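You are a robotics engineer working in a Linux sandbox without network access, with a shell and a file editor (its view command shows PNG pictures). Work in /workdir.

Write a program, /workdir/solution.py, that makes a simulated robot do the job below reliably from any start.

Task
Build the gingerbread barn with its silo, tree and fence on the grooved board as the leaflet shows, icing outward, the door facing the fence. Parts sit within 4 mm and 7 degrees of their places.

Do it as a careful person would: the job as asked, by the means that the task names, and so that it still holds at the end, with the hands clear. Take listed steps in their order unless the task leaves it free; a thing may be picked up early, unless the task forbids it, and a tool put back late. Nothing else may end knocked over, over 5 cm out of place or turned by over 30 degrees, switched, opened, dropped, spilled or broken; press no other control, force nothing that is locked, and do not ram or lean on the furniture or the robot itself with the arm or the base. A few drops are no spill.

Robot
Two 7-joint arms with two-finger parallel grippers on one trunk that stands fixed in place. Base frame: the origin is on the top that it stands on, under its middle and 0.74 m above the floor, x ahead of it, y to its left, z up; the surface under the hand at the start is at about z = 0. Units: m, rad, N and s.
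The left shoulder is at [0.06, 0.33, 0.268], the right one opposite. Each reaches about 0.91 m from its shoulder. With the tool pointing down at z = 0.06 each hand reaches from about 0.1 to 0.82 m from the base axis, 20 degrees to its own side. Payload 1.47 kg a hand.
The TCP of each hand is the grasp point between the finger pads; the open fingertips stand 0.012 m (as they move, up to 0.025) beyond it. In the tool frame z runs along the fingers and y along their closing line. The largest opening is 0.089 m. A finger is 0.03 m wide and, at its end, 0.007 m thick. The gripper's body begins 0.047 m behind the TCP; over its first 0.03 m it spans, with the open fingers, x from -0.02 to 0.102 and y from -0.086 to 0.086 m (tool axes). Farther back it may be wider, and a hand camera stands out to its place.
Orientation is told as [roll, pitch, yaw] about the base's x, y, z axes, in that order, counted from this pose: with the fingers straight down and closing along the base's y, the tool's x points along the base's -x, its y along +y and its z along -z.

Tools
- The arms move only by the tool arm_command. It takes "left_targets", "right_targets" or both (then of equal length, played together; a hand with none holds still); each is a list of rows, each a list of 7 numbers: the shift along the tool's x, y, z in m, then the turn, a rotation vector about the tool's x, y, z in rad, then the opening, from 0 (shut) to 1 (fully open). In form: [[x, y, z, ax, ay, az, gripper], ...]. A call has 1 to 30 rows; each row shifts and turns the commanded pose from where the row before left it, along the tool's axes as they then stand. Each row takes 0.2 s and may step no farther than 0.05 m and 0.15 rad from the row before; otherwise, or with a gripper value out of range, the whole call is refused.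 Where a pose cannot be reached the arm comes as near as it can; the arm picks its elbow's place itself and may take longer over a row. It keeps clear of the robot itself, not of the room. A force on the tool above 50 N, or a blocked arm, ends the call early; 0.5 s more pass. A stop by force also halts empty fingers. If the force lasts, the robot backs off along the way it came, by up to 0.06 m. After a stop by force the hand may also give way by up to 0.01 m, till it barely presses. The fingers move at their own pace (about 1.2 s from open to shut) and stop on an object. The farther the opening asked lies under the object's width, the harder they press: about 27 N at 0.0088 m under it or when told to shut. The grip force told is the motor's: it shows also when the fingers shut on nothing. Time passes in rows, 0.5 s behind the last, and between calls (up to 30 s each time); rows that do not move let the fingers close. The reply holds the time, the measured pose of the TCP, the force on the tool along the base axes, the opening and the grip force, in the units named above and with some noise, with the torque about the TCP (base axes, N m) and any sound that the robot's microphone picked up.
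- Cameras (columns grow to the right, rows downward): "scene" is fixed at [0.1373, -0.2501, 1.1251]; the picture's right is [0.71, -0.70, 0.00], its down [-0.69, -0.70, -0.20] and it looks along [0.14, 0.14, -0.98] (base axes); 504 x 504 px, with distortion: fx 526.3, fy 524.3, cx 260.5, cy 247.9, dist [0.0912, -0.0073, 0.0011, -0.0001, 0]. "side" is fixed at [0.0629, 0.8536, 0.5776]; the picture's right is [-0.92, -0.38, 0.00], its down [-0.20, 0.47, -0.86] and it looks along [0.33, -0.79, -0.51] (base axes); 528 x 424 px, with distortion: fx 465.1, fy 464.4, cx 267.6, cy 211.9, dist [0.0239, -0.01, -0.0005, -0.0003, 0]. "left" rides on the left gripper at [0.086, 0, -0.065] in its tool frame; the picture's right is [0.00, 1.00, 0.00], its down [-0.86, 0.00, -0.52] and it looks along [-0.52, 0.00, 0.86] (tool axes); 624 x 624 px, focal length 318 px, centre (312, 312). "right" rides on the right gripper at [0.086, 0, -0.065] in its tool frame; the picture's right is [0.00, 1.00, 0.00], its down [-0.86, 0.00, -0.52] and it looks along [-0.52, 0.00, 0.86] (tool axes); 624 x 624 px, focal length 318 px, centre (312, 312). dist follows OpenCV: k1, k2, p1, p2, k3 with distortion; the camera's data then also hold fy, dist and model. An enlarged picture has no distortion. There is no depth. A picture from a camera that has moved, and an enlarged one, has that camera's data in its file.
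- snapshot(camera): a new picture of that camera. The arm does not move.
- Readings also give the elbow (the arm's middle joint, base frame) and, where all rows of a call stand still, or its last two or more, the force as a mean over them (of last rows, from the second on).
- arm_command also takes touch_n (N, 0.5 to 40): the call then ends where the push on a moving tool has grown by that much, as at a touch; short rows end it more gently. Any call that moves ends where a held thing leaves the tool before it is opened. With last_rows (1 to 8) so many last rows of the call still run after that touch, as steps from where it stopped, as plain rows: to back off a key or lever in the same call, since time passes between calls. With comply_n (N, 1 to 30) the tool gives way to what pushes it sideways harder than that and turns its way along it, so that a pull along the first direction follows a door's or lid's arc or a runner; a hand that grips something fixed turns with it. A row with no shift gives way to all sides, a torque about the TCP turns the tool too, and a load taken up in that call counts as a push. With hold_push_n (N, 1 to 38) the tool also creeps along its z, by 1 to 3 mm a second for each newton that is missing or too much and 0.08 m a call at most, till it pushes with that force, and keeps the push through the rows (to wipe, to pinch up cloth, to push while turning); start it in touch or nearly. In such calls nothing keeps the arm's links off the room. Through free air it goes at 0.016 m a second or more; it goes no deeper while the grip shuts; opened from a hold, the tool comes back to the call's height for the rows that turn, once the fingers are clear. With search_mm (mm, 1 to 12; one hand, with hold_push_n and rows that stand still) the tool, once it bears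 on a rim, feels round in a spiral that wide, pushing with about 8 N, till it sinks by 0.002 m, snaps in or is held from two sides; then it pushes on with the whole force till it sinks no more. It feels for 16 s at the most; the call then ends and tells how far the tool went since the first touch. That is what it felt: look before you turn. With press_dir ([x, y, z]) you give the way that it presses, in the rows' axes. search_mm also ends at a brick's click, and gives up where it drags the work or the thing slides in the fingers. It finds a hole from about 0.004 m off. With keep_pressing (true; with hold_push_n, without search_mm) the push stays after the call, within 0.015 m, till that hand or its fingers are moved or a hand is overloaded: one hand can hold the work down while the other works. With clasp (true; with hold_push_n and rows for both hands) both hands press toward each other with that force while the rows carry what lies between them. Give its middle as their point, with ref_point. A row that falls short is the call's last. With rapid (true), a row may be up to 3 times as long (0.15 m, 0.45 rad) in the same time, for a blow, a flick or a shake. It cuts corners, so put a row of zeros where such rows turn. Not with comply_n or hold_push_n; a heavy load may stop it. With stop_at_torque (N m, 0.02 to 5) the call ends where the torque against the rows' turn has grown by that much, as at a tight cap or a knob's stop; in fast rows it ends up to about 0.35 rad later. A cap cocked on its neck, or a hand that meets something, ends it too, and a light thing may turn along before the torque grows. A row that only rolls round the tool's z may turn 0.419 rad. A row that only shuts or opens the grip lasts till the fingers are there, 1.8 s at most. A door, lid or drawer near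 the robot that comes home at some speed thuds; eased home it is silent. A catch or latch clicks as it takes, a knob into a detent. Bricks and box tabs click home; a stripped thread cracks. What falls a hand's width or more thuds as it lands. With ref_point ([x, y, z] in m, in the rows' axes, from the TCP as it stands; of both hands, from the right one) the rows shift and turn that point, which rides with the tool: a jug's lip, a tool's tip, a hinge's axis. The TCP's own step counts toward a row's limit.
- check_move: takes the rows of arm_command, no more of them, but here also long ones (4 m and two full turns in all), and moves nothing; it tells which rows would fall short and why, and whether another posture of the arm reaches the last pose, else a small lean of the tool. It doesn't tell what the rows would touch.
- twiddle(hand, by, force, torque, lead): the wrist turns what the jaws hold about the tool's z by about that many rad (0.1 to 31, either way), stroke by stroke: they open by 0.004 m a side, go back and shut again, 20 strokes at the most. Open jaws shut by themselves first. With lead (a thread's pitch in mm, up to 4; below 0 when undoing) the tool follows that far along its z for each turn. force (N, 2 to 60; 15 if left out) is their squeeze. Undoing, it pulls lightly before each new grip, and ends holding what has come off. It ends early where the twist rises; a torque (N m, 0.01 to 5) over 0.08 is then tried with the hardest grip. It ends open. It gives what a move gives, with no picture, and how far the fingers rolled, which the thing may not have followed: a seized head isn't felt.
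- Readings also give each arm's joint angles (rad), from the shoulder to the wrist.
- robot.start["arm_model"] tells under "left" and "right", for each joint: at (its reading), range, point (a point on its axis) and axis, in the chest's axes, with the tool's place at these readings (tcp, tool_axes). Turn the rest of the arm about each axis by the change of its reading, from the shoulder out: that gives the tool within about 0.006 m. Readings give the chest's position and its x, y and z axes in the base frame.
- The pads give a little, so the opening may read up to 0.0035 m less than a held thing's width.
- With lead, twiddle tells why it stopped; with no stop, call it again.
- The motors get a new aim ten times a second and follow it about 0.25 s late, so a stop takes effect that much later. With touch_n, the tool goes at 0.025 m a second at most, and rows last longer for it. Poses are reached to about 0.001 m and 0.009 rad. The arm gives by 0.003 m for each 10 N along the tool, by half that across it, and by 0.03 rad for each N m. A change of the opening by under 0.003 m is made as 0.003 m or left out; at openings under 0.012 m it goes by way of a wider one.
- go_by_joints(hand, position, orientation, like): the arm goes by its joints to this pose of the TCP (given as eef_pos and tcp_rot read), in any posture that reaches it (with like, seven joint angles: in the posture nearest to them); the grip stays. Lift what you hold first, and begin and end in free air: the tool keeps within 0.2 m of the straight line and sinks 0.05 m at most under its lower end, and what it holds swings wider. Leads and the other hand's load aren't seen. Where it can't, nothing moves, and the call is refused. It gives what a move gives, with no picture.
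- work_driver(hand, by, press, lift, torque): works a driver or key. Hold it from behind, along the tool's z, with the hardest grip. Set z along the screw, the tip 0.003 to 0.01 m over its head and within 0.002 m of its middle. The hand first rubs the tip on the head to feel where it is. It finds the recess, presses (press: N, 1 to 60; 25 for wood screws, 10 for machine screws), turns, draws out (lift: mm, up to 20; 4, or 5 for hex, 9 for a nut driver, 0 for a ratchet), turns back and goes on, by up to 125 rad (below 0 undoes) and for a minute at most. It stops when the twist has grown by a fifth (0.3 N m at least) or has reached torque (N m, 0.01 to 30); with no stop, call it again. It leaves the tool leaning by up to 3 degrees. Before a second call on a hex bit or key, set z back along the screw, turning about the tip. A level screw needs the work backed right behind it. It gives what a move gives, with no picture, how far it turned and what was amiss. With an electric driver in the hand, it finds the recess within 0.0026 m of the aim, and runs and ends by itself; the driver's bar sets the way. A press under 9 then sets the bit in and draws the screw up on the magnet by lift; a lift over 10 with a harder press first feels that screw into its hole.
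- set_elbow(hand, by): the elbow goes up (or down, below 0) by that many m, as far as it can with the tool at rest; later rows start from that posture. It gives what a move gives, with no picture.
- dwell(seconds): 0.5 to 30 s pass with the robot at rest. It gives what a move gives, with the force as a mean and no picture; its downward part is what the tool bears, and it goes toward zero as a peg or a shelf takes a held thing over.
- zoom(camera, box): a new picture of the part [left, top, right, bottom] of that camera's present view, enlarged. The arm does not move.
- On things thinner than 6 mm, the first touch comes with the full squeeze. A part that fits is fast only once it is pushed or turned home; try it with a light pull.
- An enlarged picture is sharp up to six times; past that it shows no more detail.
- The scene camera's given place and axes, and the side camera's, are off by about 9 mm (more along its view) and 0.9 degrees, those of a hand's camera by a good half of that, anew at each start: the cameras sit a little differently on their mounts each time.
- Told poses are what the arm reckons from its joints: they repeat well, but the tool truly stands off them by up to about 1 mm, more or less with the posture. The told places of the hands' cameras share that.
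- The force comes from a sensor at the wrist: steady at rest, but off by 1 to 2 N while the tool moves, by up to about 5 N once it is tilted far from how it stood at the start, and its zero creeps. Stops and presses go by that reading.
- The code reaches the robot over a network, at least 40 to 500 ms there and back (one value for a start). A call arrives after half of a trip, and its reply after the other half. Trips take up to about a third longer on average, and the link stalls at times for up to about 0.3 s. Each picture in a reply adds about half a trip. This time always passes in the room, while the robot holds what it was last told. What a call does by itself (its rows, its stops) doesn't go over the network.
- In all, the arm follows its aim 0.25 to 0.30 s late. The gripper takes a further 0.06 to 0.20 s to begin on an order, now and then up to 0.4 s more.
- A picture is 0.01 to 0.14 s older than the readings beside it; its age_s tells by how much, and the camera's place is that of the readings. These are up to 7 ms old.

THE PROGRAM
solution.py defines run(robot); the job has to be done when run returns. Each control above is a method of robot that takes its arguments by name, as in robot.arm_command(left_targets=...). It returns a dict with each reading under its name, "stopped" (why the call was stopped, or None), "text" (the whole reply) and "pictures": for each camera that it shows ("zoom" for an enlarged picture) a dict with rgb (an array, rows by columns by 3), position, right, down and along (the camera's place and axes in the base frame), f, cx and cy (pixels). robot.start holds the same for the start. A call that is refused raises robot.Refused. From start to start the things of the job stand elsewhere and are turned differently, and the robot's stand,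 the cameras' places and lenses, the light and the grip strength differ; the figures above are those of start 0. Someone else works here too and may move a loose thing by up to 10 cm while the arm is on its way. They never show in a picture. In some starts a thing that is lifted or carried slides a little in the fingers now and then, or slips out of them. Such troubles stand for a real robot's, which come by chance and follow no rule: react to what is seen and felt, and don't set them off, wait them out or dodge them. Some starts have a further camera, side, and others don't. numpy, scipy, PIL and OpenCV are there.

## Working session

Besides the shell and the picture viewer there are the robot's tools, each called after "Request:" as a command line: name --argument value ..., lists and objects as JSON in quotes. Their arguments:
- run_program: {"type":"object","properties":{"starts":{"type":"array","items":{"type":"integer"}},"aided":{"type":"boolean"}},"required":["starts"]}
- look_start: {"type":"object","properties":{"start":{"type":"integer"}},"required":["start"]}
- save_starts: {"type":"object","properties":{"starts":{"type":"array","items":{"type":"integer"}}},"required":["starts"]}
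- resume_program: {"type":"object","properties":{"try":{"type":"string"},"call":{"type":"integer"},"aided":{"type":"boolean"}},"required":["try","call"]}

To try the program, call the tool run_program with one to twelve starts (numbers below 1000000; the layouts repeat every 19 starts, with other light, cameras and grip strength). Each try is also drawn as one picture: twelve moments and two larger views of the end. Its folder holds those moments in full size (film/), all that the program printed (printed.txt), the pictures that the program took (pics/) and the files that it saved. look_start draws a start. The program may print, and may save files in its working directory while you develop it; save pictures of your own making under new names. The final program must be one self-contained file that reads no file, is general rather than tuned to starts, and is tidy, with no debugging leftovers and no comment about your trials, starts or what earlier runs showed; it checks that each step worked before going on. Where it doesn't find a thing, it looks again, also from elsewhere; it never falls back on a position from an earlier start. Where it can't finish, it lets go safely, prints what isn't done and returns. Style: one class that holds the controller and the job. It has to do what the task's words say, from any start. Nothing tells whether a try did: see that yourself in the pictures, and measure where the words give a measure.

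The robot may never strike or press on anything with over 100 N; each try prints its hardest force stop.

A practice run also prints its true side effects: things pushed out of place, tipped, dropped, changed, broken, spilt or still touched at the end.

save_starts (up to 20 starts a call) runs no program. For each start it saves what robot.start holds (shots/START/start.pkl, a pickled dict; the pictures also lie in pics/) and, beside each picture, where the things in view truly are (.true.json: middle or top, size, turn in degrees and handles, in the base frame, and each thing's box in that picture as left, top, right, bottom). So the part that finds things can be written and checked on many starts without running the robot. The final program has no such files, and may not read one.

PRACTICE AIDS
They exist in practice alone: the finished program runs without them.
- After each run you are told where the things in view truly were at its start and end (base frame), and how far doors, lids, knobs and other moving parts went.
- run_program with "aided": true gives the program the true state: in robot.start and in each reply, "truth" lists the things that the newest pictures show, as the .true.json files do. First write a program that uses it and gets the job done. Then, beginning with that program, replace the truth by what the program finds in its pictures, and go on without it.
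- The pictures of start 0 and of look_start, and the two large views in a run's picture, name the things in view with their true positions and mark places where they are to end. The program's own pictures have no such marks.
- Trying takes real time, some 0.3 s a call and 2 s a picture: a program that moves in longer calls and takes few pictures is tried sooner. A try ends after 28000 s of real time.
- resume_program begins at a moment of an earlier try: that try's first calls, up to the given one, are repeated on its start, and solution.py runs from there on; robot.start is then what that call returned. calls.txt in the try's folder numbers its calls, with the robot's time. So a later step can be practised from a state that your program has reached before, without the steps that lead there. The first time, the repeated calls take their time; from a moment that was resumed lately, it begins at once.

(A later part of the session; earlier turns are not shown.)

```bash
cd /workdir; ls; wc -l dev/*.py; cat dev/mk.sh
```

```text
__pycache__
dev
pics
runs
shots
solution.py
start0
    82 dev/base.py
    10 dev/boarderr.py
    18 dev/chk.py
    20 dev/chroma.py
   141 dev/debug.py
    27 dev/drawlay.py
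    60 dev/dry.py
     9 dev/ed.py
    31 dev/finds.py
    44 dev/fitboard.py
    57 dev/fitparts.py
    19 dev/kin.py
    15 dev/layouts.py
  1516 dev/main.py
  1484 dev/main_ctx_prev.py
   787 dev/main_v1.py
  1048 dev/main_v2.py
    13 dev/mont.py
    16 dev/r2.py
     6 dev/r3.py
    21 dev/rect.py
    37 dev/replay.py
    13 dev/show.py
    16 dev/surv.py
   113 dev/vis.py
     1 dev/x1.py
    27 dev/x_acc.py
    35 dev/x_grip.py
    21 dev/x_grip2.py
    38 dev/x_grip3.py
  5725 total
#!/bin/bash
# mk.sh MODE [extra file]
cd /workdir; cat dev/main.py dev/debug.py $2 > solution.py; echo "MODE = $1" >> solution.py; python3 -m py_compile solution.py
```

```bash
cd /workdir; sed -n 1,420p dev/main.py
```

```text
"""Builds the gingerbread barn with its silo, tree and fence on the grooved board."""
from collections import Counter
from itertools import product
from types import SimpleNamespace

import cv2
import numpy as np
from numpy.linalg import inv, norm
from scipy.ndimage import binary_dilation, binary_opening, grey_closing, maximum_filter1d, uniform_filter
from scipy.spatial.transform import Rotation

MM = 0.001
DEG = np.pi / 180
UP = np.array([0.0, 0.0, 1.0])
HANDS = ("left", "right")
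TOOL_DOWN = np.diag([-1.0, 1.0, -1.0, 1.0])
FULL_OPENING = 0.0889
CLEAR_HEIGHT, FLYING_HEIGHT = 0.145, 0.43
SIDES = {"left": 1, "right": -1}
MAP_ORIGIN, MAP_SIZE, MAP_CELL = np.array([-0.2, -0.9]), (100, 180), 0.01
CELLS = np.moveaxis(np.indices(MAP_SIZE), 0, 2) * MAP_CELL + MAP_ORIGIN
LOOKOUTS = ((-55, 0.30, 55), (-68, 0.36, 325), (-45, 0.44, 215), (-10, 0.42, 180), (25, 0.40, 215), (30, 0.28, 325),
            (84, 0.36, 180))
MAST, MAST_BEARING = np.array([-0.08, 0]), 113 * DEG
WOOD = np.array([0.175, 0.32])

# The kit, in mm. Places are in the board's frame: x to the right, y to the back.
FLOOR = 8
BARN = (-38, 24)
GABLE_OFFSET, WALL_OFFSET = 47.25, 41.75
SILO_PLACE, TREE_PLACE, FENCE_PLACE = (74.1, 46), (76.3, -40.2), (-38, -72.3)
PEAK, PITCH = 98, 40 * DEG
RACK_FLOOR, RACK_SLOTS = 6, (-52, 0, 52)
SETBACKS = 10
ORDER = ("gable", "window gable", "door gable", "wall", "roof", "stick", "silo", "dome", "fence", "tree")
PLATES = ("gable", "wall", "tree")
HOLDERS = {"gable": "rack", "wall": "rack", "tree": "rack", "fence": "rack", "stick": "rest"}
COVERS = {"gable": "roof", "wall": "roof", "silo": "dome"}
EDGE_GRIPS = {"wall": ((0, 33, 0), (0, 23, 0), (5, 28, 90)), "fence": ((0, 29, 0), (0, 9, 0), (5, 19, 90)),
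              "tree": ((0, 32, 0),), "gable": ((28, 32, 70),)}
ICING = {"door gable": ("icing", (-25, -5, 14), (25, 0, 56)), "window gable": ("green", (-18, -5, 34), (18, 0, 70)),
         "wall": ("icing", (-33, -5, 23), (33, 0, 50)), "fence": ("icing", (-33, -5, 12), (33, 5, 38)),
         "roof": ("icing", (-35, -60, 6), (35, 60, 8)), "silo": ("icing", (-20, -20, 15), (20, 20, 82))}
KIT = ("board", "rack", "rack", "rest", "stick", "gable", "gable", "wall", "wall", "tree", "fence", "dome", "roof", "roof",
       "silo")


def unit(vectors):
    return vectors / np.maximum(norm(vectors, axis=-1, keepdims=True), 1e-12)


def ramp(value, zero, one):
    return np.clip((value - zero) / (one - zero), 0, 1)


def wrap(angle):
    return (angle + np.pi) % (2 * np.pi) - np.pi


def frame(place=(0, 0, 0), turn=(0, 0, 0)):
    """A 4 x 4 pose from a place and a rotation vector."""
    pose = np.eye(4)
    pose[:3, :3] = cv2.Rodrigues(np.array(turn, float))[0]
    pose[:3, 3] = place
    return pose


def spot(x=0, y=0, z=0, yaw=0, pitch=0):
    """A pose from a place in mm, a turn about z and then one about the new y."""
    return frame(np.array([x, y, z]) * MM, yaw * UP) @ frame(turn=(0, pitch, 0))


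def turn_of(pose):
    return Rotation.from_matrix(pose[:3, :3]).as_rotvec()


def apply(pose, points):
    return np.asarray(points) @ pose[:3, :3].T + pose[:3, 3]


def heading(pose):
    return np.arctan2(-pose[0, 1], pose[1, 1])


def circle(radius, z, middle=(0, 0), corners=24):
    angles = np.arange(corners) * 2 * np.pi / corners
    return np.c_[middle[0] + radius * np.cos(angles), middle[1] + radius * np.sin(angles), np.full(corners, z)]


def block(x0, x1, y0, y1, z0, z1):
    return [[(x0, y0, z), (x1, y0, z), (x1, y1, z), (x0, y1, z)] for z in (z0, z1)]


def biscuit(outline):
    return [[(x, y, z) for x, z in outline] for y in (-3.5, 3.5)]


def turned(profile):
    return [(circle(*low), circle(*high)) for low, high in zip(profile, profile[1:])]


def kerb(middle, inner, outer):
    (x, y), (a, b), (c, d) = middle, inner, outer
    return [block(x + x0, x + x1, y + y0, y + y1, FLOOR, 20)
            for x0, x1, y0, y1 in ((-c, c, b, d), (-c, c, -d, -b), (-c, -a, -b, b), (a, c, -b, b))]


def make_shape(solids, paints, bevel=0.0, spacing=2.0):
    """A union of convex solids, each given by its two end faces in mm, with points along its edges."""
    paints = [paints] * len(solids) if isinstance(paints, str) else paints
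    planes, samples, corners, facets = [], [], [], []
    for ends, paint in zip(solids, paints):
        low, high = np.array(ends, float) * MM
        count = len(low)
        cap = np.cross(low[1] - low[0], low[2] - low[1])
        normals = unit(np.vstack([np.cross(np.roll(low, -1, 0) - low, high - low), cap, cap]))
        anchors = np.vstack([low, low[0], high[0]])
        normals *= np.sign(((anchors - (low + high).mean(0) / 2) * normals).sum(1))[:, None]
        planes.append(np.c_[normals, -(normals * anchors).sum(1)])
        corners += [low, high]
        for i in range(count):
            j = (i + 1) % count
            facets += [((low[i], low[j], high[j]), normals[i]), ((low[i], high[j], high[i]), normals[i]),
                       ((low[0], low[i], low[j]), normals[count]), ((high[0], high[i], high[j]), normals[count + 1])]
            for a, b, face, side in ((low[i], low[j], count, i), (high[i], high[j], count + 1, i),
                                     (low[j], high[j], i, j)):
                steps = max(1, int(norm(b - a) / (spacing * MM)))
                samples += [(a + (k + 0.5) / steps * (b - a), unit(b - a), normals[face], normals[side], paint)
                            for k in range(steps)]
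    shape = SimpleNamespace(planes=np.vstack(planes), starts=np.cumsum([0] + [len(p) for p in planes[:-1]]),
                            corners=np.vstack(corners), bevel=bevel * MM, paint=paints[0])
    points, along, first, second, paint = (np.array(column) for column in zip(*samples))
    exposed = np.minimum(gap(shape, points + 5e-4 * first - 2e-4 * second),
                         gap(shape, points + 5e-4 * second - 2e-4 * first)) > -1e-5
    keep = exposed | ((first * second).sum(1) > 0.7) | ((paint == "red") & (gap(shape, points + 5e-4 * second) > 1e-4))
    shape.points, shape.along, shape.paints = points[keep], along[keep], paint[keep]
    shape.first, shape.second = first[keep], second[keep]
    shape.skin = np.vstack([shape.points, shape.corners])
    shape.middle = (shape.corners.min(0) + shape.corners.max(0)) / 2
    shape.radius = norm(shape.corners - shape.middle, axis=1).max()
    shape.solids = [np.vstack(ends) * MM for ends in solids]
    patches, normals = scatter(*map(np.array, zip(*facets)), 400)
    bare = gap(shape, patches + 0.001 * normals) > 0
    shape.patches, shape.normals = patches[bare], normals[bare]
    dots, normals = scatter(*map(np.array, zip(*facets)), 4000)
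    inland = (gap(shape, dots + 0.001 * normals) > 0) & (gap(shape, dots - 0.003 * normals) < -0.0025)
    shape.dots, shape.dot_normals = dots[inland], normals[inland]
    return shape


def scatter(triangles, normals, count):
    """Points spread evenly over triangles, with their normals."""
    areas = np.cumsum(norm(np.cross(*np.diff(triangles, axis=1).transpose(1, 0, 2)), axis=1))
    index = np.arange(count) + 0.5
    chosen = np.searchsorted(areas, index / count * areas[-1])
    a, b = np.sqrt(index * 0.7548777 % 1), index * 0.5698403 % 1
    return np.einsum("ij,ijk->ik", np.c_[1 - a, a * (1 - b), a * b], triangles[chosen]), normals[chosen]


def resting(shape, attitude):
    """The pose in which a shape, turned like this, lies on z = 0 with its middle over the origin."""
    middle = apply(attitude, shape.middle)
    return frame((-middle[0], -middle[1], -apply(attitude, shape.corners)[:, 2].min())) @ attitude


def gap(shape, points):
    """How far each point lies outside the shape; below zero inside."""
    depths = points @ shape.planes[:, :3].T + shape.planes[:, 3]
    return np.maximum.reduceat(depths, shape.starts, axis=1).min(1)


def blocked(shape, points, eye, slack=3e-4):
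    """Whether the shape cuts the line from each point to the eye."""
    near = points @ shape.planes[:, :3].T + shape.planes[:, 3] + slack
    fall = near - (shape.planes[:, :3] @ eye + shape.planes[:, 3] + slack)
    fall[np.abs(fall) < 1e-12] = 1e-12
    cut = near / fall
    enter = np.maximum.reduceat(np.where(fall > 0, cut, 0), shape.starts, axis=1)
    leave = np.minimum.reduceat(np.where(fall < 0, cut, 1), shape.starts, axis=1)
    return (np.maximum(enter, 0) < np.minimum(leave, 1)).any(1)


def fingertip(opening):
    """How far the fingertips stand beyond the TCP at an opening, both in mm."""
    return 24.7 - (opening / 2 - 9) ** 2 / 99


def hand_shape(opening):
    """The gripper with its camera and wrist in the tool frame, at an opening in mm."""
    half, tip = opening / 2, fingertip(opening)
    knuckle = [(half, tip - 39), (half + 13, tip - 39), (54 + 0.38 * opening, -38 - 0.35 * opening), (40, -95)]
    solids = [[block(-23, 23, -51, 51, -47, 0)[0], block(-38, 38, -51, 51, -160, 0)[0]],
              block(-57, -30, -15, 15, -125, -80), [circle(55, z, corners=8) for z in (-160, -280)]]
    for s in (-1, 1):
        solids += [block(-15.5, 15.5, s * half, s * (half + 7), tip - 40, tip),
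                   block(-9, 9, s * (half + 7), s * (half + 13), tip - 40, tip - 8),
                   [[(x, s * y, z) for y, z in knuckle] for x in (-14, 14)]]
    return solids


def kit_shapes():
    """Every kind of thing in the kit. Plates stand on z = 0 with their iced face toward -y."""
    down, out = np.array([np.cos(PITCH), -np.sin(PITCH)]), np.array([np.sin(PITCH), np.cos(PITCH)])
    eave, shoulder = np.array([0, PEAK]) + 71 * down, (45, PEAK - 45 * np.tan(PITCH))
    gable = [biscuit([(-45, 0), (45, 0), shoulder, (0, PEAK), (-45, shoulder[1])])]
    for piece in ([(45, 38.3), (56.2, 42.3), eave, shoulder],
                  [(56.2, 42.3), eave + 7 * out + 5.5 * down, eave + 7 * out, eave]):
        gable += [biscuit([(s * x, z) for x, z in piece]) for s in (-1, 1)]
    tree = [block(-10, 10, -3.5, 3.5, 0, 17.5), biscuit([(-14.2, 55.6), (14.2, 55.6), (0, 77.6)])]
    tree += [biscuit([(-a, low), (a, low), (b, high), (-b, high)])
             for a, low, b, high in ((27.4, 17.5, 11.5, 37.5), (21.4, 37.5, 6.8, 55.6))]
    board = [block(-115, 115, -92, 92, 0, FLOOR - 0.6),
             block(BARN[0] - 37.5, BARN[0] + 37.5, BARN[1] - 43, BARN[1] + 43, FLOOR, 20)]
    board += kerb(BARN, (46, 51.5), (49.4, 55)) + kerb(TREE_PLACE, (10.75, 4.25), (14.3, 7.7))
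    board += kerb(FENCE_PLACE, (35, 4.25), (38.3, 7.7))
    rims = [(circle(19.5, z, SILO_PLACE), circle(24.3, z, SILO_PLACE)) for z in (FLOOR, 20)]
    board += [[(inner[i - 1], outer[i - 1], outer[i], inner[i]) for inner, outer in rims] for i in range(24)]
    rack = [block(-49.7, 49.7, -68, 68, 0, RACK_FLOOR)]
    rack += [block(-50, 50, y + s * 4.5, y + s * 10.8, RACK_FLOOR, 18) for y in RACK_SLOTS for s in (-1, 1)]
    rest = [block(-18, 18, -40, 40, 0, 5)]
    rest += [block(s * 6.2, s * 18, t * 30, t * 40, 5, 19.2) for s in (-1, 1) for t in (-1, 1)]
    dome = turned([(19.8, 6.8), (20.1, 14), (18.6, 20), (15.5, 25), (10.8, 28.5), (3, 30.2)])
    rings = [turned([(20.3, z - 0.6), (20.3, z + 0.6)])[0] for z in range(20, 81, 12)]
    return {
        "board": make_shape(board, "white"),
        "rack": make_shape(rack, "blue", 0.8),
        "rest": make_shape(rest, "blue", 0.8),
        "gable": make_shape(gable, "biscuit", 0.8),
        "wall": make_shape([block(-42.75, 42.75, -3.5, 3.5, 0, 56.1)], "biscuit", 0.8),
        "fence": make_shape([block(-34, 34, -3.5, 3.5, 0, 38.1)], "biscuit", 0.8),
        "tree": make_shape(tree, "biscuit", 0.8),
        "roof": make_shape([block(-34.6, 34.6, -59.1, 59.1, 0, 6.7)] + turned([(10, 6.7), (9.6, 19), (6.8, 23.5)]),
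                           ["biscuit", "red", "red"], 0.5),
        "stick": make_shape([[circle(6.05, y)[:, [0, 2, 1]] for y in (-55.4, 55.4)]], "white"),
        "silo": make_shape(turned([(19.1, 0), (19.1, 86.3)]) + rings, ["biscuit"] + ["icing"] * len(rings)),
        "dome": make_shape(dome + turned([(9, 0), (9, 6.8)]), "red"),
    }


class Trouble(Exception):
    """A step that did not go as meant."""


class BarnBuilder:
    """Drives both arms, keeps a model of the kit up to date from the cameras, and does the job."""

    def __init__(self, robot):
        self.robot = robot
        self.readings = dict(robot.start)
        chest = np.array(robot.start["chest position"])
        self.shoulder = {h: (chest + robot.start["arm_model"][h]["point"][0])[:2] for h in HANDS}
        self.grip = {h: 1.0 for h in HANDS}
        self.load = {h: None for h in HANDS}
        self.nominal_mount = frame((0.086, 0, -0.065), (0, -31.15 * DEG, 0)) @ frame(turn=90 * DEG * UP)
        self.mount = {h: self.nominal_mount for h in HANDS}
        self.calibrated = set()
        self.cast = {camera: self.colour_cast(picture) for camera, picture in robot.start["pictures"].items()}
        self.shapes = kit_shapes()
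        self.hand_shapes = {}
        self.things = [SimpleNamespace(name=kind, kind=kind, shape=self.shapes[kind], pose=None, base=None, seat=None,
                                       lost=False, read=False, held=None, taken=None, down=None, slide=0, grasp=None,
                                       refusals=0, tried=[])
                       for kind in KIT]
        self.board = self.things[0]
        self.heights = np.zeros(MAP_SIZE)

    # ------------------------------------------------------------------ motion

    def tool(self, hand):
        pose = frame(self.readings[hand + "_eef_pos"])
        pose[:3, :3] = Rotation.from_euler("xyz", self.readings[hand + "_tcp_rot"]).as_matrix()
        return pose @ TOOL_DOWN

    def opening(self, hand):
        return self.readings[hand + "_opening"] / MM

    def hand_model(self, opening):
        """The hand's shape for sight lines, and points on it and on its camera for clearances."""
        key = int(round(opening))
        if key not in self.hand_shapes:
            shape = make_shape(hand_shape(key), "black", spacing=6)
            camera = make_shape([block(75, 108, -14, 14, -102, -66)], "black", spacing=6)
            shape.skin = np.vstack([shape.skin, camera.skin])
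            self.hand_shapes[key] = shape
        return self.hand_shapes[key]

    def rows(self, hand, poses, step=0.04, swing=0.14, start=None):
        """Rows that take the tool from where it stands through the poses."""
        rows, last = [], self.tool(hand) if start is None else start
        for pose in poses:
            shift, turn = pose[:3, 3] - last[:3, 3], turn_of(inv(last) @ pose)
            count = max(1, int(np.ceil(max(norm(shift) / step, norm(turn) / swing))))
            for k in range(count):
                axes = (last @ frame(turn=turn * k / count))[:3, :3]
                rows.append([*map(float, axes.T @ shift / count), *map(float, turn / count), self.grip[hand]])
            last = pose
        return rows

    def send(self, hand, rows, **options):
        """Plays rows; tells why they were stopped, or None."""
        for first in range(0, len(rows), 30):
            reply = self.robot.arm_command(**{hand + "_targets": rows[first:first + 30]}, **options)
            self.readings.update(reply)
            if reply["stopped"]:
                return reply["stopped"]
        return None

    def still(self, hand, count):
        return [[0.0] * 6 + [self.grip[hand]]] * count

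    def move(self, hand, poses, step=0.04, **options):
        """Moves through the poses and comes to rest; raises Trouble unless the last one is reached."""
        for way in (poses, poses[-1:]):
            stopped = self.send(hand, self.rows(hand, way, step) + self.still(hand, 2), **options)
            miss = inv(poses[-1]) @ self.tool(hand)
            if not stopped and norm(miss[:3, 3]) < 0.003 and norm(turn_of(miss)) < 0.03:
                return
            if stopped or norm(miss[:3, 3]) > 0.03:
                break
        raise Trouble(f"the {hand} hand did not arrive ({stopped or 'out of reach'})")

    def set_opening(self, hand, opening):
        self.grip[hand] = float(np.clip(opening * MM / FULL_OPENING, 0, 1))
        self.send(hand, self.still(hand, 1))
        self.send(hand, self.still(hand, 2))

    def azimuth(self, hand, pose):
        x, y = pose[:2, 3] - self.shoulder[hand]
        return np.arctan2(y, x)

    def wrist(self, hand):
        """The tool's heading against the arm's, counted from the wrist's one end stop to the other."""
        rough = np.pi + self.readings[hand + "_joint angles"][6] * SIDES[hand]
        tool = self.tool(hand)
        return rough + wrap(heading(tool) - self.azimuth(hand, tool) - rough)

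    def post(self, hand, azimuth, radius, height, wrist):
        """A pose with the fingers down, by the arm's azimuth and reach and the wrist's angle."""
        return frame((*self.shoulder[hand], height), azimuth * UP) @ frame((radius, 0, 0), wrist * UP) @ TOOL_DOWN

    def post_over(self, hand, pose):
        """Azimuth, radius, height and wrist angle of the high post from which a pose is best come to."""
        wrist_pose = pose @ spot(z=-247)
        azimuth = self.azimuth(hand, wrist_pose)
        radius = np.clip(norm(wrist_pose[:2, 3] - self.shoulder[hand]), 0.3, 0.45)
        return azimuth, radius, FLYING_HEIGHT, np.clip((heading(pose) - azimuth) % (2 * np.pi), 0.2, 2 * np.pi - 0.2)

    def headroom(self, points):
        """How far the lowest of the points stays above whatever stands about besides the kit."""
        cells = np.clip(np.round((points[:, :2] - MAP_ORIGIN) / MAP_CELL), 0, np.array(MAP_SIZE) - 1).astype(int)
        heights = self.heights[cells[:, 0], cells[:, 1]]
        return np.where(heights > 0, points[:, 2] - heights, 1).min()

    def raised(self, pose, skin):
        """The pose lifted clear of the kit: upward, or back along the tool where it leans away from a near base."""
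        rise = max(0, CLEAR_HEIGHT - apply(pose, skin)[:, 2].min())
        outward = min((pose[:2, 3] - base for base in self.shoulder.values()), key=norm)
        leans_away = norm(outward) < 0.24 and pose[:2, 2] @ unit(outward) < -0.15
        return frame(rise * (pose[:3, 2] / pose[2, 2] if leans_away else UP)) @ pose

    def route(self, hand, start, goal, wrist, cargo=None):
        """Poses up, across and down, round the arm's own base and the way that the wrist can turn."""
        skin = self.hand_model(40).skin if cargo is None else np.vstack([self.hand_model(40).skin, cargo])
        ends = [self.raised(pose, skin) for pose in (start, goal)]
        wanted = (heading(goal) - self.azimuth(hand, ends[1])) % (2 * np.pi)
        choices = [w for w in wanted + 2 * np.pi * np.array([-1, 0, 1]) if -0.2 < w < 2 * np.pi + 0.2]
        final = min(choices, key=lambda w: abs(w - wrist))
        first = wrist + wrap(self.azimuth(hand, start) - self.azimuth(hand, ends[0]))
        yaws = (first + self.azimuth(hand, ends[0]), final + self.azimuth(hand, ends[1]))
        tilts = [frame(turn=-yaw * UP) @ frame(turn=turn_of(pose)) for yaw, pose in zip(yaws, ends)]
        radii = [norm(pose[:2, 3] - self.shoulder[hand]) for pose in ends]
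        heights = [pose[2, 3] for pose in ends]
        poses = [ends[0]]
        for t in np.linspace(0, 1, 9)[1:]:
            outward = (1 - t) * ends[0][:2, 3] + t * ends[1][:2, 3] - self.shoulder[hand]
            least = min(0.28, radii[0] + 0.8 * t, radii[1] + 0.8 * (1 - t))
            climb = min(1, 2 * t) if heights[1] > heights[0] else max(0, 2 * t - 1)
            place = np.append(self.shoulder[hand] + unit(outward) * max(norm(outward), least),
                              (1 - climb) * heights[0] + climb * heights[1])
            share = np.clip(t * 1.6 - 0.3, 0, 1) if min(radii) < 0.25 else t
            lean = tilts[0] @ frame(turn=share * turn_of(inv(tilts[0]) @ tilts[1]))
            poses.append(frame(place, (yaws[0] + share * (yaws[1] - yaws[0])) * UP) @ lean)
        rises = np.array([max(0, 0.025 - self.headroom(apply(pose, skin))) for pose in poses])
        rises = maximum_filter1d(rises, 3)
        return [frame(rise * UP) @ pose for rise, pose in zip(rises, poses)] + [goal], final

    def can_reach(self, hand, poses):
        try:
            reply = self.robot.check_move(**{hand + "_targets": self.rows(hand, poses, 4, 4)})
        except self.robot.Refused:
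            return False
        return "fall short" not in reply["text"]

    def cargo(self, hand):
        load = self.load[hand]
        return None if load is None else apply(load.held, load.shape.corners)

    def climb(self, hand):
        """Takes the hand up to where nothing stands in its way."""
        tool = self.tool(hand)
        if tool[2, 3] > FLYING_HEIGHT - 0.02:
            return
        wrist = np.clip(self.wrist(hand), 0.2, 2 * np.pi - 0.2)
        goal = self.post(hand, *self.post_over(hand, tool)[:3], wrist)
        way = self.route(hand, tool, goal, self.wrist(hand), self.cargo(hand))[0]
        if self.can_reach(hand, way):
            return self.move(hand, way)
        self.send(hand, self.rows(hand, [way[0], way[0] @ spot(z=-60)]) + self.still(hand, 2))
        if self.tool(hand)[2, 3] < way[0][2, 3] - 0.02:
            raise Trouble(f"the {hand} hand cannot rise")

    def past_mast(self, hand, azimuth):
        """How far an arm at this azimuth has swung inward beyond the mast."""
        return -SIDES[hand] * azimuth - MAST_BEARING

    def fly(self, hand, azimuth, radius, height, wrist):
        """Goes by the joints to a high post, with the hand tucked in where it passes the mast; tells whether it could."""
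        self.climb(hand)
        start = self.azimuth(hand, self.tool(hand))
        legs = [(azimuth, radius, wrist)]
```

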